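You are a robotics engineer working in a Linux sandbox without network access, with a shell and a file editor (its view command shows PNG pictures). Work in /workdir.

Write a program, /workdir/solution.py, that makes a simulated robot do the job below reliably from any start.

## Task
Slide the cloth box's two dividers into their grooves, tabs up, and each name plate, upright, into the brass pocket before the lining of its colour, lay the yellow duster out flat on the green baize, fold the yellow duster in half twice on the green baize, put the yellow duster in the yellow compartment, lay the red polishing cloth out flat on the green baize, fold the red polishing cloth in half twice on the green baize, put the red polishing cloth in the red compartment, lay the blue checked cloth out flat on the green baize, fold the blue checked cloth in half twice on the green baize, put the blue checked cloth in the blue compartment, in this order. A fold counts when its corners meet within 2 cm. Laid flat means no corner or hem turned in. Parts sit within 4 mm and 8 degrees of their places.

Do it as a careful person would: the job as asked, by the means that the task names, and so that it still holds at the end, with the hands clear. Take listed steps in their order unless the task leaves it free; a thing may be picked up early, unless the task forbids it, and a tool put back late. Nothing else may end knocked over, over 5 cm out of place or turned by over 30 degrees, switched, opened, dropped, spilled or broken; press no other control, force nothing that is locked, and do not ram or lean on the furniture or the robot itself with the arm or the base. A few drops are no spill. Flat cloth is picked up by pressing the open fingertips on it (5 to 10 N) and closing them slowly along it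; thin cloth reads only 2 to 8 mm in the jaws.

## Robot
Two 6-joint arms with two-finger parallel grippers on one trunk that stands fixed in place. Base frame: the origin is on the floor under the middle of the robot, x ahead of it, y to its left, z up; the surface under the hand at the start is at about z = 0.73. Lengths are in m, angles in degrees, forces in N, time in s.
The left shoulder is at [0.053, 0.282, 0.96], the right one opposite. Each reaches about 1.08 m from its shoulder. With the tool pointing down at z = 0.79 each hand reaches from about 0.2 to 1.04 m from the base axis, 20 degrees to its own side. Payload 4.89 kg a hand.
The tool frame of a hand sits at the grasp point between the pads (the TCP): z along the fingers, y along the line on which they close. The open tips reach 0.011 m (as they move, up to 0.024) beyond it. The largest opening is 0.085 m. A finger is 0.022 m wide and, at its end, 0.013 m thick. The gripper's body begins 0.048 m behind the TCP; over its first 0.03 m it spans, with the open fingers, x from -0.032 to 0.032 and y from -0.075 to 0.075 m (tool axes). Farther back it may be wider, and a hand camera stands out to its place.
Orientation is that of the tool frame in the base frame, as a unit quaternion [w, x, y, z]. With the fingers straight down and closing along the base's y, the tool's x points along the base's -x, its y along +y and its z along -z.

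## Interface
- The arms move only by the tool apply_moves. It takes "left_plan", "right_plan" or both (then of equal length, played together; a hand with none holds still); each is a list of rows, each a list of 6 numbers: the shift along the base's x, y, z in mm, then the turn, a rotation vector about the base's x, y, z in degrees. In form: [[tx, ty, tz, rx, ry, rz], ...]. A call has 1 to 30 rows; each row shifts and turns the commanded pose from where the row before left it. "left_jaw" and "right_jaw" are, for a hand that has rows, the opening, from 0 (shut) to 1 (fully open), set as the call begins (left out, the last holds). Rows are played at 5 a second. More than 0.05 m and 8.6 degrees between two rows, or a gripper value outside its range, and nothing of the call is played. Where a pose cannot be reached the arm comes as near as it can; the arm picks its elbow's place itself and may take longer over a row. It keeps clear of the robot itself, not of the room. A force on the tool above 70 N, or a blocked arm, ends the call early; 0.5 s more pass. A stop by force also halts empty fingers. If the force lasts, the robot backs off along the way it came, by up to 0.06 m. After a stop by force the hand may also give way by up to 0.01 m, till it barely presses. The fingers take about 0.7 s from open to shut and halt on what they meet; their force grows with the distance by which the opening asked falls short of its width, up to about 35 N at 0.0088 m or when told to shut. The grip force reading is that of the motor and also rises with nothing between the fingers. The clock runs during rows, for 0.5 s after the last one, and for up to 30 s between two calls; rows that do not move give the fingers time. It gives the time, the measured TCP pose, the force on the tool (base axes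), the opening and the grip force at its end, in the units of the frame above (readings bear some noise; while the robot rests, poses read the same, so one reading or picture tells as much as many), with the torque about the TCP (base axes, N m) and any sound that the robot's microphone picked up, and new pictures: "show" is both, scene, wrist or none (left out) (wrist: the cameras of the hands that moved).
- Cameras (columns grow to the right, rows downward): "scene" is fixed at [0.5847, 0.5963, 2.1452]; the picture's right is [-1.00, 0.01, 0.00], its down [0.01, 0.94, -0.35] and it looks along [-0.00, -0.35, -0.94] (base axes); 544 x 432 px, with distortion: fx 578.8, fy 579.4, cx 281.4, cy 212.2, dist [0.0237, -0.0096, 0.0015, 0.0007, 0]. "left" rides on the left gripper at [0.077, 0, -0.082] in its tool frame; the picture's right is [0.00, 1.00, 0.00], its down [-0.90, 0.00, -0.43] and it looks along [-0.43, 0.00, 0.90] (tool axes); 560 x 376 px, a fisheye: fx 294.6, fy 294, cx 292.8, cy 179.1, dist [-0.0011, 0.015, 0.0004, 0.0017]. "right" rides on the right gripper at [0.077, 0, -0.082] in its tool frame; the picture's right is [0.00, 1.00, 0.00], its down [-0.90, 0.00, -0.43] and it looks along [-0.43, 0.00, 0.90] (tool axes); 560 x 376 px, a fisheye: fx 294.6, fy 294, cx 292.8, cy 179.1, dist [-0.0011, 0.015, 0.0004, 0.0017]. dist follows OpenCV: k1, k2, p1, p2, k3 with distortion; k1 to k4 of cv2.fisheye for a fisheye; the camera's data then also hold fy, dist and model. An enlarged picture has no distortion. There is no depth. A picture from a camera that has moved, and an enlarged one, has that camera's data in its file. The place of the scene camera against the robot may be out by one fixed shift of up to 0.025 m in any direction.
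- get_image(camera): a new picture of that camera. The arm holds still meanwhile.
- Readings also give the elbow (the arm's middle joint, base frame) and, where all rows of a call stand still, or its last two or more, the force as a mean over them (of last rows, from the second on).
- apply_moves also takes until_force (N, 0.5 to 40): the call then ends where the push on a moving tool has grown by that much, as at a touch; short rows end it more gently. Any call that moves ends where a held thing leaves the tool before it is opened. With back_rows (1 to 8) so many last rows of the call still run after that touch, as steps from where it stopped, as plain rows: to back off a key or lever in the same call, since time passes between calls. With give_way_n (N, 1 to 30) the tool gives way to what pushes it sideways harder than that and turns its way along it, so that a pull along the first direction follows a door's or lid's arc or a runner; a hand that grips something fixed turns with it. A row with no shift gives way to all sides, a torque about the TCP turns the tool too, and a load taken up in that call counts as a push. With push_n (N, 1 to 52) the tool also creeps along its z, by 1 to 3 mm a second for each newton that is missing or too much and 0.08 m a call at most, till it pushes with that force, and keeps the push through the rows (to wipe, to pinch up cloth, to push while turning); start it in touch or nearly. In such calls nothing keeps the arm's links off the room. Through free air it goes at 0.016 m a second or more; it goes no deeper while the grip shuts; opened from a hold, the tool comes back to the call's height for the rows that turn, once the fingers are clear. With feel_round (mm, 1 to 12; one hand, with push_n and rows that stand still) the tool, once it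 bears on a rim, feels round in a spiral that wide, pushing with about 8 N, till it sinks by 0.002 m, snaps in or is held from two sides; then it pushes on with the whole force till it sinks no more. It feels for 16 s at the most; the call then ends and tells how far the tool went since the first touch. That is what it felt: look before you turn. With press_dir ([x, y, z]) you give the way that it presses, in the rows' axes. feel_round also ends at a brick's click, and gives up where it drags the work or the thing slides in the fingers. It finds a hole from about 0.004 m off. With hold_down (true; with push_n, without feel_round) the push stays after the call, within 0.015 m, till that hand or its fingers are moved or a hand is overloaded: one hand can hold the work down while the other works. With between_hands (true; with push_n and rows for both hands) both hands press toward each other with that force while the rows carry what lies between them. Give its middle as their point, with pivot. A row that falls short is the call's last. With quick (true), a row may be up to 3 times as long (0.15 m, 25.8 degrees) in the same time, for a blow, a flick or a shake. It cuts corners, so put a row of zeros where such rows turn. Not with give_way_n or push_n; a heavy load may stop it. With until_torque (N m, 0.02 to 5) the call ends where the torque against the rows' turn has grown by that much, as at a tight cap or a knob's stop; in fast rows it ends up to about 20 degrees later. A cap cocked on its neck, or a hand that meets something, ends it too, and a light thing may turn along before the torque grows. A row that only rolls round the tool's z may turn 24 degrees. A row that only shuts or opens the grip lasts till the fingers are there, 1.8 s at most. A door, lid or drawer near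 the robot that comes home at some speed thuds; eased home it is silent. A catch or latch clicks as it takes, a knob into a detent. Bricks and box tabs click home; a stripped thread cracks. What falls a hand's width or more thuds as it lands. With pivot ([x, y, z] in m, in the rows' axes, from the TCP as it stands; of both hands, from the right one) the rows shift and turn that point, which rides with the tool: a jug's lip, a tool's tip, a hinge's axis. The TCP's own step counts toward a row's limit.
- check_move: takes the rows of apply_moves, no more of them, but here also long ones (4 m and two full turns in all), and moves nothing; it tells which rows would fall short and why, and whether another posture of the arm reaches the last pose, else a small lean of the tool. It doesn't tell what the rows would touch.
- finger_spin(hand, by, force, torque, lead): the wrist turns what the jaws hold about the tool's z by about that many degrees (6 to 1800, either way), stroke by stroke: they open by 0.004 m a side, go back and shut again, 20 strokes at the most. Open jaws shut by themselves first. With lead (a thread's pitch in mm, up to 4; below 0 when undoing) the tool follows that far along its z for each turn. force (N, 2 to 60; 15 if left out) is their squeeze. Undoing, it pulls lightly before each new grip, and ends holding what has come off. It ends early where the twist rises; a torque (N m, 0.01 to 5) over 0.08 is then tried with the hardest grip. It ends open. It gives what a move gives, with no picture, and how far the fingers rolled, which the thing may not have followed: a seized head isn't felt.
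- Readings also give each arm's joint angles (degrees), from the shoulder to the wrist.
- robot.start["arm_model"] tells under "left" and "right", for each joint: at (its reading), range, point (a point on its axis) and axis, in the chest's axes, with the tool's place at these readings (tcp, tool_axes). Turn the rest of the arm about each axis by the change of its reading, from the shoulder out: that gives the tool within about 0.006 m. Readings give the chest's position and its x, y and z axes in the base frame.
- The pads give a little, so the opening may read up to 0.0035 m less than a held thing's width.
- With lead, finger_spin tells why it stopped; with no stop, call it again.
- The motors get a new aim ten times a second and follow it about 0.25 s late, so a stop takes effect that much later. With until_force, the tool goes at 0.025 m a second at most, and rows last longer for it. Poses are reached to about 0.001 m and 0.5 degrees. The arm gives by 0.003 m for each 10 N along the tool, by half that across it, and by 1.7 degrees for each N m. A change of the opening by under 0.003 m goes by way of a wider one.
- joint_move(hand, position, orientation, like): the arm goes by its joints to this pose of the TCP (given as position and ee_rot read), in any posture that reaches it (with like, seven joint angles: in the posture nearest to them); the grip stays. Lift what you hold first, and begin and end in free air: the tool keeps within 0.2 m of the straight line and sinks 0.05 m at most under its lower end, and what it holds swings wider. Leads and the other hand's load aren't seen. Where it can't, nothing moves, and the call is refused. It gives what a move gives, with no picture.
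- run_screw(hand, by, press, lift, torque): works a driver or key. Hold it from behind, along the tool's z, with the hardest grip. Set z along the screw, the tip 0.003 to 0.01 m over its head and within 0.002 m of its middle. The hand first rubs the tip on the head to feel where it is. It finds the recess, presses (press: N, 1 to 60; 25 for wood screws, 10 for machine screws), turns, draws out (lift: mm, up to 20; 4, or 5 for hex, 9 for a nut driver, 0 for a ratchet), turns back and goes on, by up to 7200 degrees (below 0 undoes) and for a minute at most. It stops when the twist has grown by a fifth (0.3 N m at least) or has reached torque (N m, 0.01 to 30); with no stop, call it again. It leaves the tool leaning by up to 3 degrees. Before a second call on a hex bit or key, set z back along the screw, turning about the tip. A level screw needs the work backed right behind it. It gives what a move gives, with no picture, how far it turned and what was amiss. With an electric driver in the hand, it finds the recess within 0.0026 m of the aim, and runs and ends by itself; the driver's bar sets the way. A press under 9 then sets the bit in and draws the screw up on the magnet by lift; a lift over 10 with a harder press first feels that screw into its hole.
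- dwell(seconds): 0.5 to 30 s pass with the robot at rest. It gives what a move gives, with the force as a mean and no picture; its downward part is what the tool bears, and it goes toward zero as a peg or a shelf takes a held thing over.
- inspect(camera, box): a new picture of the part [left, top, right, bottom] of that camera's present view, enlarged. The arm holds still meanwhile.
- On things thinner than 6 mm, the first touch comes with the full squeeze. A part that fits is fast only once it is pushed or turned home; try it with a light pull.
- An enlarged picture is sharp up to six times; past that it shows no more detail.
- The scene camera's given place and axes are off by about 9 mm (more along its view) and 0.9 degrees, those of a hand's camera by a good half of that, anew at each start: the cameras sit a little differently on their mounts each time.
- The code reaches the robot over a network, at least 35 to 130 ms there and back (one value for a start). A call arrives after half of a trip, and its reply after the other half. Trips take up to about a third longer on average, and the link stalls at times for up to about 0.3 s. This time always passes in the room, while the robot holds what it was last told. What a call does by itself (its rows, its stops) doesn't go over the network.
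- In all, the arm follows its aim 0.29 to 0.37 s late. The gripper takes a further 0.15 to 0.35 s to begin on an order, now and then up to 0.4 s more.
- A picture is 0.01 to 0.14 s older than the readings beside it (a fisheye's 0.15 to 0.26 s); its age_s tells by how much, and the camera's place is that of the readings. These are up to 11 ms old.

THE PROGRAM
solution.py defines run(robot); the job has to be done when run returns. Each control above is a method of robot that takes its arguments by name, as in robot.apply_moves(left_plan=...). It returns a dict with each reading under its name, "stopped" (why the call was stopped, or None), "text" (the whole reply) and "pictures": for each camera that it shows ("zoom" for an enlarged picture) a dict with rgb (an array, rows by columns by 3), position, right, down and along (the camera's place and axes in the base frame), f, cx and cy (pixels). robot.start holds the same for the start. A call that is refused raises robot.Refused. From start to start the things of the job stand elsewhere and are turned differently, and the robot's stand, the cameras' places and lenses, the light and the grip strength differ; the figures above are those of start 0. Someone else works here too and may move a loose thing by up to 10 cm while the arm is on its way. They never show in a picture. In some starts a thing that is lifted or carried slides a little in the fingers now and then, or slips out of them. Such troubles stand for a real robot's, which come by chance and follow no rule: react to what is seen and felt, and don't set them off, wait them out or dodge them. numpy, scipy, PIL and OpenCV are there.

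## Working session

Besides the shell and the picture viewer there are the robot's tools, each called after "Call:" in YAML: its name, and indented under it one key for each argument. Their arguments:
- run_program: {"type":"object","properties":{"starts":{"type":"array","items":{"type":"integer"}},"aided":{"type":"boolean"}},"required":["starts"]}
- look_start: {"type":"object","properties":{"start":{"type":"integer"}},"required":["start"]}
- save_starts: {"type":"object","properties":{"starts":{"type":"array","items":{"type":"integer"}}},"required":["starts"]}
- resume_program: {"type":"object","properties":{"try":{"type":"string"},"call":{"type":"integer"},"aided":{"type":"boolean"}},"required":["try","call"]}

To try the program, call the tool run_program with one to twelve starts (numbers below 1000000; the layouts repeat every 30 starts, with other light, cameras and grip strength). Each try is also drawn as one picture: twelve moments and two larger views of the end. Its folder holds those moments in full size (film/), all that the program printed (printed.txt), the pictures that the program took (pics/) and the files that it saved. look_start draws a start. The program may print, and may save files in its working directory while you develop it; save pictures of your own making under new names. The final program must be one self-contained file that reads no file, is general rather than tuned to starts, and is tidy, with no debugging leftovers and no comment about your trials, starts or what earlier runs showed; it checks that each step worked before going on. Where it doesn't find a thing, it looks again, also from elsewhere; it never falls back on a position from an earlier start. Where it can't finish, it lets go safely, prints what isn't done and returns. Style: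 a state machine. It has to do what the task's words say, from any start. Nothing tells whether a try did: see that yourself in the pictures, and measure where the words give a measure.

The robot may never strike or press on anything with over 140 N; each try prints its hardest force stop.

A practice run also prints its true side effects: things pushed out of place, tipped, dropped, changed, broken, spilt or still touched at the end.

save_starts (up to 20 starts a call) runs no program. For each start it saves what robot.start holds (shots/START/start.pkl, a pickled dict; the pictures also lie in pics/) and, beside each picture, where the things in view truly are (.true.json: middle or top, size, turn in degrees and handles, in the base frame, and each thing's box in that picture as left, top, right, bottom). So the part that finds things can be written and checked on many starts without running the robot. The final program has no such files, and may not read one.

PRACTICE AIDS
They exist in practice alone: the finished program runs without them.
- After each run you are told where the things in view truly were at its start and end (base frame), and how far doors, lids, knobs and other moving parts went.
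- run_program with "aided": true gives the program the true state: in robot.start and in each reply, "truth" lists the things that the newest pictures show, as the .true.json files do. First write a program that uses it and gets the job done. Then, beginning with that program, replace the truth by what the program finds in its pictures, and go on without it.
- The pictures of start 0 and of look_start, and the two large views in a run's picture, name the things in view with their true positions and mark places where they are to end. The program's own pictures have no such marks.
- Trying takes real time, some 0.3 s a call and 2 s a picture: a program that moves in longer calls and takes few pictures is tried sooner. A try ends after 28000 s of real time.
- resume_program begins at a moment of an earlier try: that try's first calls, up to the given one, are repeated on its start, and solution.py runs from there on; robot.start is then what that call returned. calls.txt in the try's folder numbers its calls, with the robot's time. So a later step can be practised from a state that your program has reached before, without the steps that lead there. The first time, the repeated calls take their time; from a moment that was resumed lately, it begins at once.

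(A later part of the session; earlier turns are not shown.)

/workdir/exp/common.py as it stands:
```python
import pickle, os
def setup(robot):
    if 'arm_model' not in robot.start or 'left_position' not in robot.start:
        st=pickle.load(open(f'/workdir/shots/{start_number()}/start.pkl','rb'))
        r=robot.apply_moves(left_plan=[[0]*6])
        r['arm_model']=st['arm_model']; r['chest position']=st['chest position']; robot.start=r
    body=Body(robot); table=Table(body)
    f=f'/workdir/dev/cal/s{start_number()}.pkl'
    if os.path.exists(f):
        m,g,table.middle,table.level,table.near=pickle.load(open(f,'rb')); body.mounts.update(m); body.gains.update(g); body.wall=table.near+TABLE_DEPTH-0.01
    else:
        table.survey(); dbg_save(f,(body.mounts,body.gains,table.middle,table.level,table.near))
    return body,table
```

View /workdir/v/a.png

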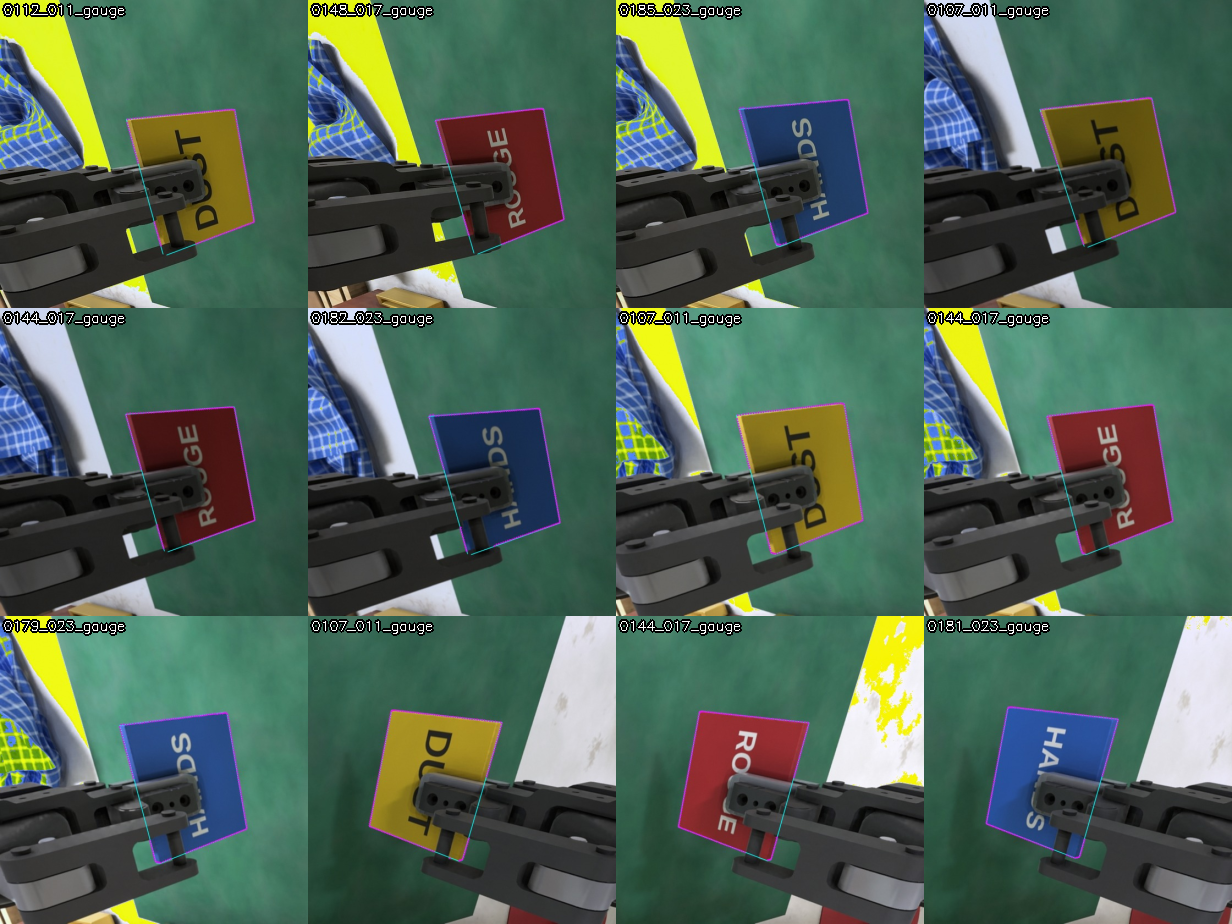

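```bash
cd /workdir && wc -l src/*.py exp/common.py exp/cm.py exp/e17.py exp/e19.py exp/cl.py && cat src/a_geometry.py
```

```text
   388 src/a_geometry.py
   299 src/b_robot.py
   187 src/c_table.py
   416 src/d_things.py
   103 src/e_outline.py
   223 src/f_pair.py
   204 src/g_cloth.py
    13 exp/common.py
    61 exp/cm.py
    35 exp/e17.py
    29 exp/e19.py
   123 exp/cl.py
  2081 total
from collections import namedtuple
from functools import lru_cache
from itertools import combinations, product, takewhile
from math import atan2, cos, degrees, hypot, radians, sin

import cv2
import numpy as np
from scipy.optimize import least_squares
from scipy.spatial.transform import Rotation

HANDS = ("left", "right")
OTHER = {"left": "right", "right": "left"}
SIDE = {"left": 1.0, "right": -1.0}
UP = np.array([0.0, 0.0, 1.0])
GAMMA = 2.2


class Trouble(Exception):
    """A step did not work and cannot go on as planned."""


# ---------------------------------------------------------------- geometry

def unit(v):
    return np.asarray(v, float) / max(hypot(*v), 1e-12)


def cross(a, b):
    return np.array([a[1] * b[2] - a[2] * b[1], a[2] * b[0] - a[0] * b[2], a[0] * b[1] - a[1] * b[0]])


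def at(xy, z):
    return np.array([xy[0], xy[1], z], float)


def heading(v):
    return degrees(atan2(v[1], v[0]))


def toward(angle):
    return np.array([cos(radians(angle)), sin(radians(angle))])


def wrap(angle, period=360.0):
    return (angle + period / 2) % period - period / 2


def across(v):
    return np.array([-v[1], v[0]])


def turn(vector):
    """The matrix of a rotation vector in degrees."""
    return cv2.Rodrigues(np.radians(np.asarray(vector, float)))[0]


def turn_between(a, b):
    """The rotation vector, in degrees about the base axes, that takes a to b."""
    return np.degrees(cv2.Rodrigues(b @ a.T)[0][:, 0])


def pointing(yaw=0.0, lean=0.0, azimuth=0.0):
    """Tool axes: fingers down, turned by yaw, then leaned so that they point toward azimuth."""
    axis = -across(toward(azimuth))
    return turn(at(axis, 0) * lean) @ turn(UP * yaw) @ np.diag([-1.0, 1.0, -1.0])


class Pose:
    """A rigid placement: axes as the columns of r, origin p."""

    def __init__(self, p, r=None):
        self.p = np.array(p, float)
        self.r = np.eye(3) if r is None else np.array(r, float)

    @staticmethod
    def flat(x, y, z, yaw):
        return Pose([x, y, z], turn(UP * yaw))

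    def __call__(self, points):
        return np.asarray(points, float) @ self.r.T + self.p

    def __mul__(self, other):
        return Pose(self(other.p), self.r @ other.r)

    def inverse(self):
        return Pose(-self.r.T @ self.p, self.r.T)

    def shifted(self, by):
        return Pose(self.p + np.asarray(by, float), self.r)

    def nudged(self, six):
        """Shifted (mm) and turned (degrees) along and about its own axes."""
        return self * Pose(np.asarray(six[:3]) / 1000, turn(six[3:]))

    @property
    def yaw(self):
        return heading(self.r[:, 0])


def rectangle(half_x, half_y, z=0.0, middle=(0.0, 0.0)):
    """Corners, counter-clockwise."""
    return np.array([[middle[0] + a * half_x, middle[1] + b * half_y, z]
                     for a, b in ((1, 1), (-1, 1), (-1, -1), (1, -1))])


def sides(corners):
    return [(corners[k], corners[(k + 1) % len(corners)]) for k in range(len(corners))]


# ---------------------------------------------------------------- pictures

def sample(image, pixels):
    """Bilinear samples of an image at an array of (column, row) positions."""
    shape = pixels.shape[:-1]
    flat = np.ascontiguousarray(pixels, np.float32).reshape(-1, 2)
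    count = len(flat)
    flat = np.vstack([flat, np.zeros((-count % 1024, 2), np.float32)]).reshape(-1, 1024, 2)
    out = cv2.remap(image, flat, None, cv2.INTER_LINEAR, borderMode=cv2.BORDER_CONSTANT)
    return out.reshape((-1,) + image.shape[2:])[:count].reshape(shape + image.shape[2:])


class View:
    """A picture with its camera.

    mount corrects the camera's given place and gain its colours; grip is the pose and the
    opening of the hand that carries it.
    """

    def __init__(self, camera, picture, mount=np.zeros(6), gain=1.0, grip=None):
        self.camera, self.grip = camera, grip
        self.rgb = (picture["rgb"] * gain).astype(np.float32)
        self.size = np.array(self.rgb.shape[1::-1])
        axes = np.column_stack([picture["right"], picture["down"], picture["along"]])
        self.given = Pose(picture["position"], Rotation.from_matrix(axes).as_matrix())
        self.focal = np.array([picture["f"], picture.get("fy", picture["f"])])
        self.centre = np.array([picture["cx"], picture["cy"]]) - 0.5
        self.model = picture.get("model")
        self.dist = picture.get("dist")
        self.pose = self.given.nudged(mount)
        self.grain = max(1.0, self.focal[0] / 600)

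    def project(self, points, pose=None):
        c = (pose or self.pose).inverse()(points)
        if self.model == "fisheye":
            r = np.maximum(np.hypot(c[..., 0], c[..., 1]), 1e-9)
            angle = np.arctan2(r, c[..., 2])
            xy = c[..., :2] * (self._bent(np.minimum(angle, 1.5)) / r)[..., None]
        else:
            xy = c[..., :2] / np.maximum(c[..., 2:], 1e-3)
            if self.model:
                xy = self._distorted(np.clip(xy, -1.5, 1.5))
        return xy * self.focal + self.centre

    def _bent(self, angle):
        return angle * (1 + sum(k * angle ** (2 * n + 2) for n, k in enumerate(self.dist)))

    def _distorted(self, xy):
        k1, k2, p1, p2, k3 = self.dist
        x, y = xy[..., 0], xy[..., 1]
        s = x * x + y * y
        g = 1 + s * (k1 + s * (k2 + s * k3))
        return np.stack([x * g + 2 * p1 * x * y + p2 * (s + 2 * x * x),
                         y * g + p1 * (s + 2 * y * y) + 2 * p2 * x * y], -1)

    def rays(self, pixels):
        seen = (np.asarray(pixels, float) - self.centre) / self.focal
        if self.model == "fisheye":
            r = np.maximum(np.linalg.norm(seen, axis=-1, keepdims=True), 1e-9)
            angle = r.copy()
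            for _ in range(6):
                angle -= (self._bent(angle) - r) * angle / self._bent(angle)
            d = np.concatenate([seen / r * np.sin(angle), np.cos(angle)], -1)
        else:
            xy = seen.copy()
            for _ in range(6 if self.model else 0):
                xy -= self._distorted(xy) - seen
            d = np.concatenate([xy, np.ones_like(xy[..., :1])], -1)
            d /= np.linalg.norm(d, axis=-1, keepdims=True)
        return d @ self.pose.r.T

    def on_level(self, pixels, z):
        """Where the pixels' rays meet the level plane at z."""
        d = self.rays(pixels)
        return self.pose.p + d * ((z - self.pose.p[2]) / np.minimum(d[..., 2:], -1e-6))

    def shows(self, pixels, margin=1.0):
        return np.all((pixels >= margin) & (pixels <= self.size - 1 - margin), axis=-1)

    def sees(self, points):
        """Which points are in the picture and not behind the hand's own fingers."""
        shown = self.shows(self.project(points), 2)
        if self.grip is None:
            return shown
        pose, opening = self.grip
        eye = pose.inverse()(self.pose.p)
        way = pose.inverse()(points) - eye
        front, back = (eye + way * (x - eye[0]) / np.minimum(way[..., :1], -1e-6) for x in (0.02, -0.014))
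        between_pads = np.abs(back[..., 1]) < opening / 2 - 0.005
        beside = np.abs(front[..., 1]) > opening / 2 + np.where(front[..., 2] > -0.008, 0.02, 0.036)
        return shown & ((between_pads | beside) & (front[..., 2] > -0.03) | (front[..., 2] > tip_reach(opening) - 0.002))

    def colours(self, points):
        """The colours seen at points of the room; black where they are out of the picture."""
        pixels = self.project(points)
        return sample(self.rgb, pixels) * self.shows(pixels)[..., None]


class Plan:
    """A grid of square cells on a level plane; rows run along x and columns along y."""

    def __init__(self, low, high, z, cell):
        self.low, self.cell = np.array(low, float), cell
        self.shape = tuple(np.round((np.array(high) - self.low) / cell).astype(int))
        rows, columns = np.indices(self.shape)
        self.points = np.dstack([self.low[0] + rows * cell, self.low[1] + columns * cell,
                                 np.full(self.shape, float(z))])

    def place(self, pixels):
        return self.low + np.asarray(pixels, float)[..., ::-1] * self.cell

    def pixel(self, points):
        return ((np.asarray(points, float)[..., :2] - self.low) / self.cell)[..., ::-1]

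    def region(self, polygon):
        mask = np.zeros(self.shape, np.uint8)
        cv2.fillPoly(mask, [np.round(self.pixel(polygon) * 16).astype(np.int32)], 1, shift=4)
        return mask > 0


def hue_saturation_value(rgb):
    hsv = cv2.cvtColor(np.ascontiguousarray(rgb, np.float32).reshape(-1, 1, 3) / 255, cv2.COLOR_RGB2HSV)
    return [hsv[..., k].reshape(rgb.shape[:-1]) for k in range(3)]


# Middle of the hue, its spread, and the least saturation.
HUES = {"green": (143, 38, 0.26), "yellow": (45, 12, 0.58), "red": (356, 11, 0.50),
        "blue": (221, 22, 0.22), "oak": (34, 10, 0.24), "mahogany": (14, 11, 0.22)}


def coloured(rgb, colour):
    """Which of the samples have the named colour; "pale" is the table top or a label."""
    hue, saturation, value = hue_saturation_value(rgb)
    if colour == "pale":
        return (saturation < 0.33) & (value > 0.27)
    middle, spread, least = HUES[colour]
    return (np.abs(wrap(hue - middle)) < spread) & (saturation > least) & (value > 0.08)


def biggest_patch(mask):
    count, labels, stats, _ = cv2.connectedComponentsWithStats(mask.astype(np.uint8))
    if count < 2:
        return np.zeros(mask.shape, bool)
    return labels == 1 + np.argmax(stats[1:, cv2.CC_STAT_AREA])


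def morph(mask, how, size):
    disc = cv2.getStructuringElement(cv2.MORPH_ELLIPSE, (size, size))
    return cv2.morphologyEx(mask.astype(np.uint8), how, disc) > 0


Edge = namedtuple("Edge", "a b test hull", defaults=[None])
Fit = namedtuple("Fit", "numbers place found expected")


def between(left, right):
    """An edge test for two named colours."""
    return lambda a, b: coloured(a, left) & coloured(b, right)


def silhouette(half_x, half_y, low, high, test):
    """The edges that can bound the picture of a cuboid; test takes the colours inside and outside of it."""
    foot, top = (rectangle(half_x, half_y, z) for z in (low, high))
    return [Edge(*ends, test, np.vstack([foot, top]))
            for pair in sides(foot) + sides(top) + list(zip(foot, top)) for ends in (pair, pair[::-1])]


def trace_edge(view, a, b, reach, test, spacing=4.0):
    """Find the edge that is expected from a to b, at most reach pixels to either side.

    test(colours on the left, colours on the right) tells where a step is of the right
    kind, left and right as seen in the picture when going from a to b. Gives a row (share
    along the edge, pixel, normal) for each find, and the number of places that were in view.
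    """
    coarse = view.project(a + np.linspace(0, 1, 9)[:, None] * (b - a))
    count = int(np.clip(np.linalg.norm(np.diff(coarse, axis=0), axis=1).sum() / spacing, 3, 80))
    share = (np.arange(count) + 0.5) / count
    points = a + share[:, None] * (b - a)
    pixels = view.project(points)
    along = view.project(points + 1e-3 * (b - a)) - pixels
    along /= np.maximum(np.linalg.norm(along, axis=1, keepdims=True), 1e-9)
    normal = np.column_stack([-along[:, 1], along[:, 0]])
    offsets = np.arange(-np.ceil(reach) - 3.5, np.ceil(reach) + 3.6, 0.5)
    lines = pixels[:, None] + offsets[:, None] * normal[:, None]
    profile = sum(sample(view.rgb, lines + k * along[:, None]) for k in (-1.0, 0.0, 1.0)) / 3
    inner = np.arange(7, len(offsets) - 7)
    before, after = profile[:, inner - 6], profile[:, inner + 6]
    step = np.linalg.norm(profile[:, inner + 2] - profile[:, inner - 2], axis=-1)
    fitting = test(before, after) & view.shows(lines[:, inner - 7], 2) & view.shows(lines[:, inner + 7], 2)
    best = np.argmax(step * fitting, axis=1)
    k = np.arange(count)
    in_view = view.sees(points)
    good = fitting[k, best] & (step[k, best] > 10) & in_view
    left, right = before[k, best] ** GAMMA, after[k, best] ** GAMMA
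    window = profile[k[:, None], inner[best][:, None] + np.arange(-5, 6)] ** GAMMA
    blend = np.einsum("nkc,nc->nk", window - left[:, None], right - left)
    blend /= np.maximum(np.sum((right - left) ** 2, axis=1), 1.0)[:, None]
    where = offsets[inner[best]] + 0.5 * (5.5 - np.clip(blend, 0, 1).sum(axis=1))
    return np.column_stack([share, pixels + where[:, None] * normal, normal])[good], in_view.sum()


def trace_edges(view, edges, place, reach):
    """Trace the edges of a thing at a place, reach metres to either side; each row begins with its edge's index."""
    finds, expected = [np.zeros((0, 6))], np.zeros(len(edges))
    eye = place.inverse()(view.pose.p)
    for index, (a, b, test, hull) in enumerate(edges):
        if hull is None or np.max((hull - eye) @ cross(a - eye, b - eye)) < 1e-12:
            width = reach * view.focal[0] / np.linalg.norm((a + b) / 2 - eye)
            rows, expected[index] = trace_edge(view, place(a), place(b), max(width, 1.5), test)
            finds.append(np.column_stack([np.full(len(rows), index), rows]))
    return np.vstack(finds), expected


def fit_edges(views, edges, place, sigma, reaches, camera=lambda numbers, view: view.pose):
    """Fit numbers so that a thing's edges lie on those in the pictures.

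    place(numbers) is the thing's pose and camera(numbers, view) that of a view; the numbers
    begin at zero and may stray by about sigma; reaches are the search widths of the passes.
    """
    sigma = np.array(sigma, float)
    scaled = np.zeros(len(sigma))
    ends = np.array([edge[:2] for edge in edges])

    def misses(trial, finds):
        out = []
        for view, rows in zip(views, finds):
            a, b = ends[rows[:, 0].astype(int)].transpose(1, 0, 2)
            seen = view.project(place(trial * sigma)(a + rows[:, 1:2] * (b - a)), camera(trial * sigma, view))
            out.append(np.sum((seen - rows[:, 2:4]) * rows[:, 4:6], axis=1) / view.grain)
        return np.concatenate(out + [0.4 * trial])

    for reach in reaches:
        finds, expected = zip(*(trace_edges(view, edges, place(scaled * sigma), reach) for view in views))
        for loss, scale in (("soft_l1", 0.4), ("cauchy", 0.6)):
            scaled = least_squares(misses, scaled, loss=loss, f_scale=scale, max_nfev=20, args=(finds,)).x
        for view in views:
            view.pose = camera(scaled * sigma, view)
    indices = np.vstack(finds)[:, 0].astype(int)
    found = np.bincount(indices, np.abs(misses(scaled, finds)[:len(indices)]) < 1.0, len(edges))
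    dbg_fit(views, edges, place(scaled * sigma), finds)  #DBG
    return Fit(scaled * sigma, place(scaled * sigma), found, sum(expected))


def agreement(views, marks, place):
    """How well the views show a thing at a place; its marks are pairs of a colour test and points in its own frame."""
    def share(test, points):
        passed = np.concatenate([test(view.colours(points))[view.sees(points)] for view in views])
        return passed.sum() / max(len(passed), 1)

    return np.mean([share(test, place(points)) for test, points in marks])


def search(views, marks, low, high, level, free):
    """The upright place between low and high where a thing's marks agree best with the views, and how well.

    Each mark's points are of one height; free(plan) tells where the thing's middle may be.
    """
    cell = 0.004
    radius = int(max(np.abs(points[:, :2]).sum(1).max() for _, points in marks) / cell) + 1
    maps = []
    for test, points in marks:
        plan = Plan(np.array(low) - radius * cell, np.array(high) + radius * cell, level + points[0, 2], cell)
        seen = [view.sees(plan.points) for view in views]
        agreed = sum(test(view.colours(plan.points)) & mask for view, mask in zip(views, seen))
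        maps.append((agreed / np.maximum(sum(seen), 1)).astype(np.float32))
    allowed = free(plan)[radius:-radius, radius:-radius]
    rows, columns = allowed.shape

    def best_at(yaw):
        total = np.zeros((rows, columns), np.float32)
        for (_, points), share in zip(marks, maps):
            for row, column in np.round(Pose.flat(0, 0, 0, yaw)(points)[:, :2] / cell).astype(int) + radius:
                total += share[row:row + rows, column:column + columns] / len(points)
        _, score, _, pixel = cv2.minMaxLoc(cv2.blur(total, (2, 2), anchor=(0, 0)) * allowed)
        return score / len(marks), yaw, plan.place(np.array(pixel) + radius + 0.5)

    _, yaw, _ = max((best_at(yaw) for yaw in range(0, 360, 4)), key=lambda entry: entry[0])
    score, yaw, middle = max((best_at(yaw + more) for more in range(-3, 4)), key=lambda entry: entry[0])
    return Pose.flat(*middle, level, yaw), score
```

```bash
cd /workdir && cat src/b_robot.py src/c_table.py
```

```text
# ---------------------------------------------------------------- the arms

WIDEST = 0.085
CAMERA = np.array([0.077, 0.0, -0.082])
HAND_BALLS = np.array([[0, 0.03, 0.005, 0.02], [0, -0.03, 0.005, 0.02], [0, 0.04, -0.04, 0.027],
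                       [0, -0.04, -0.04, 0.027], [0, 0.03, -0.075, 0.036], [0, -0.03, -0.075, 0.036],
                       [0.082, 0, -0.092, 0.028], [-0.045, 0, -0.11, 0.024], [0, 0, -0.115, 0.045],
                       [0, 0, -0.16, 0.046], [0, 0, -0.2, 0.05], [0, 0, -0.26, 0.05]])
CHAIN = np.vstack([np.linspace(a, b, n) for a, b, n in zip(np.eye(4), np.eye(4)[1:], (4, 5, 11))])


def tip_reach(opening):
    """How far the fingertips stand beyond the TCP at this opening."""
    return np.sqrt(0.057 ** 2 - (opening / 2 - 0.005) ** 2) - 0.0325


@lru_cache(maxsize=64)
def hand_points(opening):
    """Points on the outside of the fingers, the gripper's body and the camera, in the tool's frame."""
    tip, half = tip_reach(opening), opening / 2
    profile = np.array([[half, tip], [half + 0.013, tip], [half + 0.015, tip - 0.033],
                        [half + 0.036, tip - 0.052], [0.066 + 0.1 * opening, -0.075]])
    line = np.vstack([np.linspace(a, b, n, endpoint=False) for a, b, n in zip(profile, profile[1:], (2, 4, 3, 6))])
    fingers = [(x * (1 + 12 * (tip - z)), side * y, z) for x in (-0.011, 0, 0.011) for side in (-1, 1) for y, z in line]
    palm = product((-0.036, 0, 0.036), (-0.024, -0.008, 0.008, 0.024), (-0.049,))
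    camera = product((0.055, 0.07, 0.085, 0.104), (-0.024, -0.008, 0.008, 0.024), (-0.07,))
    return np.array([*fingers, *palm, *camera])


def tips_at(point, r, opening):
    """The pose that has the middle of the fingertips over point, and their lowest edge at its height."""
    lowest = 0.011 * abs(r[2, 0]) + (opening / 2 + 0.013) * abs(r[2, 1])
    return Pose(np.asarray(point) - tip_reach(opening) * r[:, 2] + lowest * UP, r)


def swing_and_twist(r):
    """Split tool axes into a lean (rotation vector, degrees) and a yaw before it."""
    axis = cross(-UP, r[:, 2])
    lean = unit(axis) * degrees(atan2(hypot(*axis), -r[2, 2]))
    return lean, heading(-(turn(-lean) @ r)[:, 0])


class Arm:
    """What one arm can reach, worked out from the robot's own model of it."""

    def __init__(self, model, chest):
        points = np.array(model["point"]) + chest
        pitch = np.array(model["axis"][1])
        tcp = np.array(model["tcp"]) + chest

        def in_plane(v):
            return np.linalg.norm(v - pitch * (v @ pitch))

        self.base = points[0]
        self.offset = (points[5] - points[0]) @ pitch
        self.upper, self.fore = in_plane(points[3] - points[1]), in_plane(points[4] - points[3])
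        self.crank = in_plane(points[6] - points[5] - np.array(model["axis"][6])
                              * ((points[6] - points[5]) @ model["axis"][6]))
        self.hand_length = abs((tcp - points[5]) @ model["axis"][6])

    def wrist(self, pose):
        return pose.p - self.hand_length * pose.r[:, 2]

    def heading(self, pose):
        out = (self.wrist(pose) - self.base)[:2]
        return heading(out) - degrees(np.arcsin(self.offset / max(hypot(*out), abs(self.offset))))

    def links(self, pose):
        """The axis of the arm's bending joints, that of the wrist's middle one, and the forearm's end."""
        pitch = at(across(toward(self.heading(pose))), 0)
        crank = unit(cross(pose.r[:, 2], pitch))
        return pitch, crank, self.wrist(pose) - self.crank * crank - self.offset * pitch

    def slack(self, pose):
        """Room left before a joint's end, in metres; below zero the pose is out of reach."""
        pitch, crank, end = self.links(pose)
        length = np.linalg.norm(end - self.base)
        roll = np.degrees(np.arccos(np.clip(-pose.r[:, 0] @ crank, -1, 1)))
        return min(self.upper + self.fore - 0.012 - length, length - 0.17, (168 - roll) / 500,
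                   (0.9 - abs(pose.r[:, 2] @ pitch)) / 4)

    def balls(self, pose):
        """Balls (x, y, z, radius) that fill the hand and the forearm."""
        pitch, crank, end = self.links(pose)
        length = np.linalg.norm(end - self.base)
        along = (end - self.base) / length
        run = (length ** 2 + self.upper ** 2 - self.fore ** 2) / (2 * length)
        elbow = self.base + run * along + np.sqrt(max(self.upper ** 2 - run ** 2, 0)) * cross(along, pitch)
        joints = [self.wrist(pose), end + self.offset * pitch, end, elbow]
        chain = CHAIN @ joints
        return np.vstack([np.column_stack([pose(HAND_BALLS[:, :3]), HAND_BALLS[:, 3]]),
                          np.column_stack([chain, np.full(len(chain), 0.055)])])

    def yaw(self, pose):
        """The tool's yaw, counted so that equal steps of it do not cross the wrist's stop."""
        ahead = self.heading(pose)
        return ahead + wrap(swing_and_twist(pose.r)[1] - ahead)

    def between(self, a, b, steps):
        """Poses from a to b, both included, in equal steps."""
        ends = [np.r_[pose.p, swing_and_twist(pose.r)[0], self.yaw(pose)] for pose in (a, b)]
        return [Pose(n[:3], turn(n[3:6]) @ pointing(n[6])) for n in np.linspace(*ends, steps + 1)]


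class Body:
    """The robot: moves by poses, and takes pictures with corrected cameras."""

    def __init__(self, robot):
        self.robot = robot
        self.readings = robot.start
        chest = np.array(robot.start["chest position"])
        self.arms = {hand: Arm(robot.start["arm_model"][hand], chest) for hand in HANDS}
        self.mounts = {camera: np.zeros(6) for camera in HANDS + ("scene",)}
        self.gains = {camera: np.ones(3) for camera in self.mounts}
        self.jaws = {hand: WIDEST for hand in HANDS}
        self.obstacles = {}
        self.wall = np.inf

    def pose(self, hand):
        w, x, y, z = self.readings[hand + "_ee_rot"]
        return Pose(self.readings[hand + "_position"], Rotation.from_quat([x, y, z, w]).as_matrix())

    def opening(self, hand):
        return self.readings[hand + "_opening"]

    def is_at(self, hand, pose, distance=0.015, angle=5.0):
        here = self.pose(hand)
        return np.linalg.norm(here.p - pose.p) < distance and np.linalg.norm(turn_between(here.r, pose.r)) < angle

    def force(self, hand):
        return np.array(self.readings.get(hand + "_mean force", self.readings[hand + "_contact_force"]))

    def reaches(self, hand, pose):
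        """Whether an arm can take this pose and stay off the wall behind the table."""
        arm = self.arms[hand]
        if arm.slack(pose) <= 0:
            return False
        return pose.p[0] < self.wall - 0.25 or np.max(arm.balls(pose) @ [1, 0, 0, 1]) < self.wall

    def passable(self, paths):
        """Whether the robot itself finds these paths in reach, from where its hands are."""
        rows = self.rows_along(paths, 0.5, 60.0)
        try:
            reply = self.robot.check_move(**{hand + "_plan": np.array(r[:30]).tolist() for hand, r in rows.items()})
        except self.robot.Refused:
            return False
        dbg("check", reply["text"][:150])  #DBG
        return "every row is in reach" in reply["text"]

    def clearance(self, poses):
        """The gap between the two arms at these poses."""
        a, b = (self.arms[hand].balls(poses[hand]) for hand in HANDS)
        return np.min(np.linalg.norm(a[:, None, :3] - b[:, :3], axis=2) - a[:, None, 3] - b[:, 3])

    def room(self, pose, opening, without=()):
        """The gap between a hand at this pose and the nearest obstacle; these are lists of (pose, half size)."""
        points, gap = pose(hand_points(opening)), np.inf
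        for name, blocks in self.obstacles.items():
            for place, half in blocks if name not in without else ():
                if np.max(np.abs((pose.p - place.p) @ place.r) - half) < 0.14:
                    out = np.abs((points - place.p) @ place.r) - half
                    gap = min(gap, np.min(np.linalg.norm(np.maximum(out, 0), axis=1) + np.minimum(out.max(axis=1), 0)))
        return gap

    def outward(self, hand, point):
        return heading(np.asarray(point)[:2] - self.arms[hand].base[:2])

    def play(self, rows, jaws=None, **options):
        """Play rows for one hand or both; tells whether they ran to their end."""
        count = max(len(r) for r in rows.values())
        rows = {hand: list(r) + [np.zeros(6)] * (count - len(r)) for hand, r in rows.items()}
        orders = {hand + "_jaw": float(np.clip(width / WIDEST, 0, 1)) for hand, width in (jaws or {}).items()}
        self.jaws.update(jaws or {})
        for first in range(0, count, 30):
            plans = {hand + "_plan": [[float(v) for v in row] for row in r[first:first + 30]]
                     for hand, r in rows.items()}
            self.readings = self.robot.apply_moves(**plans, **orders, **options)
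            orders = {}
            dbg_call(self, plans, jaws, options)  #DBG
            if self.readings["stopped"]:
                return False
        return True

    def rows_along(self, paths, step, swing):
        """Rows that lead each hand through its poses, the hands keeping step with each other."""
        rows = {hand: [] for hand in paths}
        last = {hand: self.pose(hand) for hand in paths}
        for goals in zip(*paths.values()):
            goals = dict(zip(paths, goals))
            count = 1
            for hand, goal in goals.items():
                marks = self.arms[hand].between(last[hand], goal, 4)
                angle = 4.1 * max(np.linalg.norm(turn_between(a.r, b.r)) for a, b in zip(marks, marks[1:]))
                count = max(count, np.linalg.norm(goal.p - last[hand].p) / step, angle / swing)
            count = int(np.ceil(count))
            for hand, goal in goals.items():
                marks = self.arms[hand].between(last[hand], goal, count)
                rows[hand] += [np.r_[(b.p - a.p) * 1000, turn_between(a.r, b.r)] for a, b in zip(marks, marks[1:])]
            last = goals
        return rows

    def follow(self, paths, step=0.045, swing=8.0, jaws=None, rest=0, **options):
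        """Lead hands through lists of poses; tells whether no stop came in between."""
        rows = self.rows_along(paths, step, swing)
        dbg_goal(self, paths)  #DBG
        for hand in rows:
            rows[hand] += [np.zeros(6)] * rest
        return self.play(rows, jaws, **options)

    def travel(self, paths, **how):
        """Follow paths through free air, and make sure that the hands arrive."""
        done = self.follow(paths, **how)
        for hand, path in paths.items():
            if not (done and self.is_at(hand, path[-1])):
                raise Trouble(f"the {hand} hand did not get where it was sent")

    def hurry(self, paths, **how):
        """Travel well above the table, briskly if the hands are empty."""
        pace = {} if any(self.loaded(hand) for hand in paths) else {"step": 0.08, "swing": 17.0, "quick": True}
        self.travel(paths, **pace, **how)

    def settle(self, goals):
        """Take out what is left between the hands and their goals."""
        for _ in range(2):
            if all(self.is_at(hand, goal, 0.0005, 0.25) for hand, goal in goals.items()):
                break
            self.follow({hand: [goal] for hand, goal in goals.items()})

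    def shift(self, shifts, step=0.045, jaws=None, **options):
        """Shift hands from their commanded places."""
        count = max(1, int(np.ceil(max(np.linalg.norm(s) for s in shifts.values()) / step)))
        return self.play({hand: [np.r_[np.asarray(s) * 1000 / count, 0, 0, 0]] * count
                          for hand, s in shifts.items()}, jaws, **options)

    def stay(self, hands, rows=1, jaw=None, **options):
        jaws = None if jaw is None else {hand: jaw for hand in hands}
        return self.play({hand: [np.zeros(6)] * rows for hand in hands}, jaws, **options)

    def press(self, hands):
        """Bear down with the fingertips on what lies just under them."""
        for _ in range(6):
            if all(self.force(hand)[2] > 3 for hand in hands):
                break
            self.stay(hands, 2, push_n=7)

    def pinch(self, hands):
        """Press the open fingertips down on cloth, and close them along it."""
        self.press(hands)
        self.stay(hands, 2, jaw=0, push_n=7)

    def sweep(self, ways, first, last):
        """Pressing down, go from one opening to another with one finger at rest; ways point to the other finger."""
        count = int(np.ceil(abs(last - first) / 0.012))
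        for opening in np.linspace(first, last, count + 1)[1:]:
            rows = {hand: [np.r_[way * 500 * (last - first) / count, 0, 0, 0, 0], np.zeros(6)] for hand, way in ways.items()}
            self.play(rows, {hand: opening for hand in ways}, push_n=7)

    def loaded(self, hand):
        """Whether the fingers are shut on something."""
        return self.jaws[hand] == 0 and self.opening(hand) > 0.0006

    def look(self, camera, box=None):
        if box is None:
            reply = self.robot.get_image(camera=camera)
            _S["truth"] = reply.get("truth"); note_truth(reply)  #DBG
            picture = reply["pictures"][camera]
        else:
            picture = self.robot.inspect(camera=camera, box=[int(v) for v in box])["pictures"]["zoom"]
        grip = (self.pose(camera), self.opening(camera)) if camera in HANDS else None
        dbg_view(camera, picture, np.r_[self.mounts[camera], self.gains[camera]], grip)  #DBG
        return View(camera, picture, self.mounts[camera], self.gains[camera], grip)

    def zoom(self, hand, points, margin=0.015):
        """An enlarged view of these points and a margin round them."""
        view = self.look(hand)
        pixels = view.project(np.asarray(points)[:, None] + margin * np.vstack([np.eye(3), -np.eye(3)])).reshape(-1, 2)
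        low = np.clip(pixels.min(0), 0, view.size - 20)
        return self.look(hand, [*low, *np.clip(pixels.max(0), low + 19, view.size - 1)])

    def viewpoint(self, hand, target, distance, yaw=0.0, off_axis=15.0, lean=0.0, azimuth=None):
        """A pose from which the hand's camera sees target, off_axis degrees from the fingers' way."""
        sight = turn([0, -off_axis, 0]) @ UP
        away = self.outward(hand, target)
        for more in range(0, 61, 3):
            r = pointing(yaw, lean, yaw if azimuth is None else azimuth)
            r = turn(at(-across(toward(away)), 0) * more) @ r
            pose = Pose(np.asarray(target) - r @ (distance * sight + CAMERA), r)
            if self.reaches(hand, pose):
                return pose
        raise Trouble(f"the {hand} hand cannot get a view of that place")

    def stance(self, hand, point, yaw=0.0, lean=0.0, azimuth=0.0):
        """A pose with the TCP at point, leaned away from the shoulder no more than it takes."""
        away = at(-across(toward(self.outward(hand, point))), 0)
        for more in range(0, 76, 3):
            pose = Pose(point, turn(away * more) @ pointing(yaw, lean, azimuth))
            if self.reaches(hand, pose):
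                return pose
        raise Trouble(f"the {hand} hand cannot reach that place")
# ---------------------------------------------------------------- the table

BAIZE_HALF = (0.1525, 0.175)
TABLE_HALF_WIDTH = 0.52
TABLE_DEPTH = 0.54
NOMINAL_LEVEL = 0.73


def green_middle(views):
    """The middle of the baize as these views show it, or None."""
    plan = Plan((0.1, -1.0), (1.2, 1.0), NOMINAL_LEVEL, 0.004)
    green = sum(coloured(view.colours(plan.points), "green") for view in views) > 0
    rows, columns = np.nonzero(biggest_patch(morph(green, cv2.MORPH_OPEN, 5)))
    if len(rows) * plan.cell ** 2 < 0.04:
        return None
    low = plan.place([np.percentile(columns, 0.5), np.percentile(rows, 0.5)])
    high = plan.place([np.percentile(columns, 99.5), np.percentile(rows, 99.5)])
    if np.any(np.abs(high - low - 2 * np.array(BAIZE_HALF)) > 0.06):
        return None
    return (low + high) / 2


def calibrate(views, middle, level, level_sigma):
    """Fit the baize's place and the hand cameras' mounts to the baize's edges."""
    def mount(numbers, hand):
        return numbers[4:10] if hand == "left" else numbers[10:16]

    for view in views:
        view.pose = view.given
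    fit = fit_edges(views, [Edge(a, b, between("green", "pale")) for a, b in sides(rectangle(*BAIZE_HALF))],
                    lambda numbers: Pose.flat(*numbers[:4] + (*middle, level, 0)),
                    [0.03, 0.03, level_sigma, 3] + [4, 4, 4, 0.5, 0.5, 0.5] * 2, [0.03, 0.01, 0.003, 0.001],
                    lambda numbers, view: view.given.nudged(mount(numbers, view.camera)))
    dbg("calibration", fit.numbers, fit.found)  #DBG
    if np.sort(fit.found)[1] < 60:
        raise Trouble("too little of the baize's edge was seen")
    return fit.place, {hand: mount(fit.numbers, hand) for hand in HANDS}


class Table:
    """Where the baize and the table are, and the places where idle hands wait."""

    def __init__(self, body):
        self.body = body
        self.middle = self.level = self.near = None

    def at(self, x, y, height=0.0):
        """A point given from the middle of the baize."""
        return np.array([self.middle[0] + x, self.middle[1] + y, self.level + height])

    def waiting_pose(self, hand, busy):
        """Where a hand waits: high up on its own side, and well clear of these poses of the other one."""
        base, spot, side = self.body.arms[hand].base, self.at(-0.08, 0.44 * SIDE[hand], 0.25), SIDE[hand]
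        spot[1] = side * max(side * spot[1], abs(base[1]) + 0.08, *(side * pose.p[1] + 0.27 for pose in busy))
        way = spot[:2] - base[:2]
        return self.body.stance(hand, at(base[:2] + unit(way) * np.clip(hypot(*way), 0.4, 0.75), spot[2]))

    def send(self, goals, jaws=None, rest=0):
        """Bring hands to these poses over the top of things; None sends a hand to wait. What is held stays held."""
        body = self.body
        jaws = {hand: width for hand, width in (jaws or {}).items() if not body.loaded(hand)}
        goals = {hand: goal or self.waiting_pose(hand, [goals.get(OTHER[hand]) or body.pose(OTHER[hand])] * any(goals.values()) )
                 for hand, goal in goals.items()}
        goals = {hand: goal for hand, goal in goals.items() if hand in jaws or not body.is_at(hand, goal)}
        if not goals:
            return
        paths = {}
        for hand, goal in goals.items():
            here = body.pose(hand)
            paths[hand] = [self.raised(here), self.raised(goal), goal]
        keep = [k for k in range(2) if any(
            np.linalg.norm(path[k].p - (path[2] if k else body.pose(hand)).p) > 0.005 for hand, path in paths.items())]
        paths = {hand: [path[k] for k in keep + [2]] for hand, path in paths.items()}
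        if len(paths) == 1 or body.passable(paths):
            body.hurry(paths, jaws=jaws, rest=rest)
            return
        for hand in sorted(paths, key=lambda hand: not body.passable({hand: paths[hand]})):
            body.hurry({hand: paths[hand]}, jaws={hand: jaws[hand]} if hand in jaws else None, rest=rest)

    def raised(self, pose, height=0.125):
        return Pose(at(pose.p, max(pose.p[2], self.level + height)), pose.r)

    def find_baize(self):
        body = self.body
        views = [View(camera, picture) for camera, picture in body.robot.start["pictures"].items()]
        middle = green_middle(views)
        for sideways in (0.12, 0.12, -0.2):
            if middle is not None:
                break
            body.shift({hand: [0, sideways * SIDE[hand], 0] for hand in HANDS})
            views += [body.look(camera) for camera in HANDS + ("scene",)]
            middle = green_middle(views[-3:])
            middle = green_middle(views) if middle is None else middle
        if middle is None:
            raise Trouble("the green baize was not found")
        self.middle, self.level = middle, NOMINAL_LEVEL

    def survey(self):
        """Find the baize, calibrate both hand cameras on it, and feel the table's height."""
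        body = self.body
        self.find_baize()
        views = []
        for hand in HANDS:
            goals = {OTHER[hand]: None}
            for yaw, distance, lean in ((70, 0.30, 0), (0, 0.27, 14), (-70, 0.30, 0), (0, 0.37, 0)):
                goals[hand] = body.viewpoint(hand, self.at(0, 0), distance, yaw * SIDE[hand], 17, lean)
                if len(goals) == 2:
                    self.send({OTHER[hand]: None})
                self.send({hand: goals[hand]}, rest=2)
                views.append(body.look(hand))
                goals = {}
        for hand in HANDS:
            self.balance(hand, [view for view in views if view.camera == hand])
        baize, _ = calibrate(views, self.middle, self.level, 0.02)
        self.middle, self.level = baize.p[:2], baize.p[2]
        hand = "right" if body.reaches("right", Pose(self.at(0, -0.1, 0.1), pointing())) else "left"
        self.level = self.feel_level(hand)
        baize, mounts = calibrate(views, self.middle, self.level, 1e-6)
        self.middle = baize.p[:2]
        body.mounts.update(mounts)
        self.near = self.find_near_edge(views)
        body.wall = self.near + TABLE_DEPTH - 0.01
        dbg("table", self.middle, self.level, self.near)  #DBG
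        return views

    def balance(self, camera, views):
        """Set a camera's colours, and those of its views, so that the table top beside the baize is grey."""
        points = [self.at(x, y) for x, y in product(np.linspace(-0.13, 0.13, 20), (-0.23, -0.21, 0.21, 0.23, 0.25))]
        colours = np.vstack([view.colours(points) for view in views])
        white = np.median(colours[coloured(colours, "pale")], axis=0)
        self.body.gains[camera] = white.mean() / white
        for view in views:
            view.rgb *= self.body.gains[camera].astype(np.float32)

    def feel_level(self, hand):
        body = self.body
        spot = Pose(self.at(0, 0.1 * SIDE[hand], 0.125), pointing())
        self.send({OTHER[hand]: None, hand: spot}, jaws={hand: 0.02})
        body.travel({hand: [Pose(at(spot.p, self.level + tip_reach(0.02) + 0.012), spot.r)]}, step=0.03)
        if body.shift({hand: -0.024 * UP}, step=0.003, until_force=3):
            raise Trouble("the table was not felt where it was seen")
        body.stay([hand], 3)
        level = body.pose(hand).p[2] - tip_reach(0.02)
        dbg("touch", level, body.force(hand))  #DBG
        body.shift({hand: 0.1 * UP}, jaws={hand: WIDEST})
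        return level

    def find_near_edge(self, views):
        edge = Edge(at((0, 0.17), 0), at((0, -0.17), 0), lambda a, b: coloured(a, "pale") & (a.sum(-1) > 1.1 * b.sum(-1)))
        guess = Pose(self.at(-BAIZE_HALF[0] - 0.017, 0))
        return fit_edges(views, [edge], lambda numbers: guess.shifted([numbers[0], 0, 0]), [0.01], [0.008, 0.002]).place.p[0]

    @property
    def bounds(self):
        """Two opposite corners of the table top."""
        return (np.array([self.near, self.middle[1] - TABLE_HALF_WIDTH]),
                np.array([self.near + TABLE_DEPTH, self.middle[1] + TABLE_HALF_WIDTH]))

    def overview(self, ahead=0.0):
        """Four views that cover the table between them."""
        views = []
        for sideways in (0.16, 0.4):
            self.send({hand: self.body.viewpoint(hand, self.at(ahead, sideways * SIDE[hand]), 0.48, 0, 14)
                       for hand in HANDS}, jaws={hand: WIDEST for hand in HANDS}, rest=2)
            views += [self.body.look(hand) for hand in HANDS]
        return views

    def nearest_hand(self, point):
        return min(HANDS, key=lambda hand: np.linalg.norm(self.body.arms[hand].base[:2] - point[:2]))

    def close_views(self, point, distance, apart, hand=None):
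        """Two views of a point, from either side of it."""
        body, hand = self.body, hand or self.nearest_hand(point)
        views = []
        for side in sorted((-1, 1), key=lambda side: side * (point[1] - body.pose(hand).p[1])):
            pose = body.viewpoint(hand, point + [0, side * apart / 2, 0], distance, 0, 16)
            self.send({OTHER[hand]: None, hand: pose}, jaws={hand: WIDEST}, rest=2)
            views.append(body.look(hand))
        return views

    def free(self, plan, margin=0.002, without=()):
        """The cells of a plan that no obstacle stands on."""
        mask = np.ones(plan.shape, bool)
        for name, blocks in self.body.obstacles.items():
            for place, half in blocks if name not in without else ():
                mask &= ~plan.region(place(rectangle(*half[:2] + margin)))
        return mask
```

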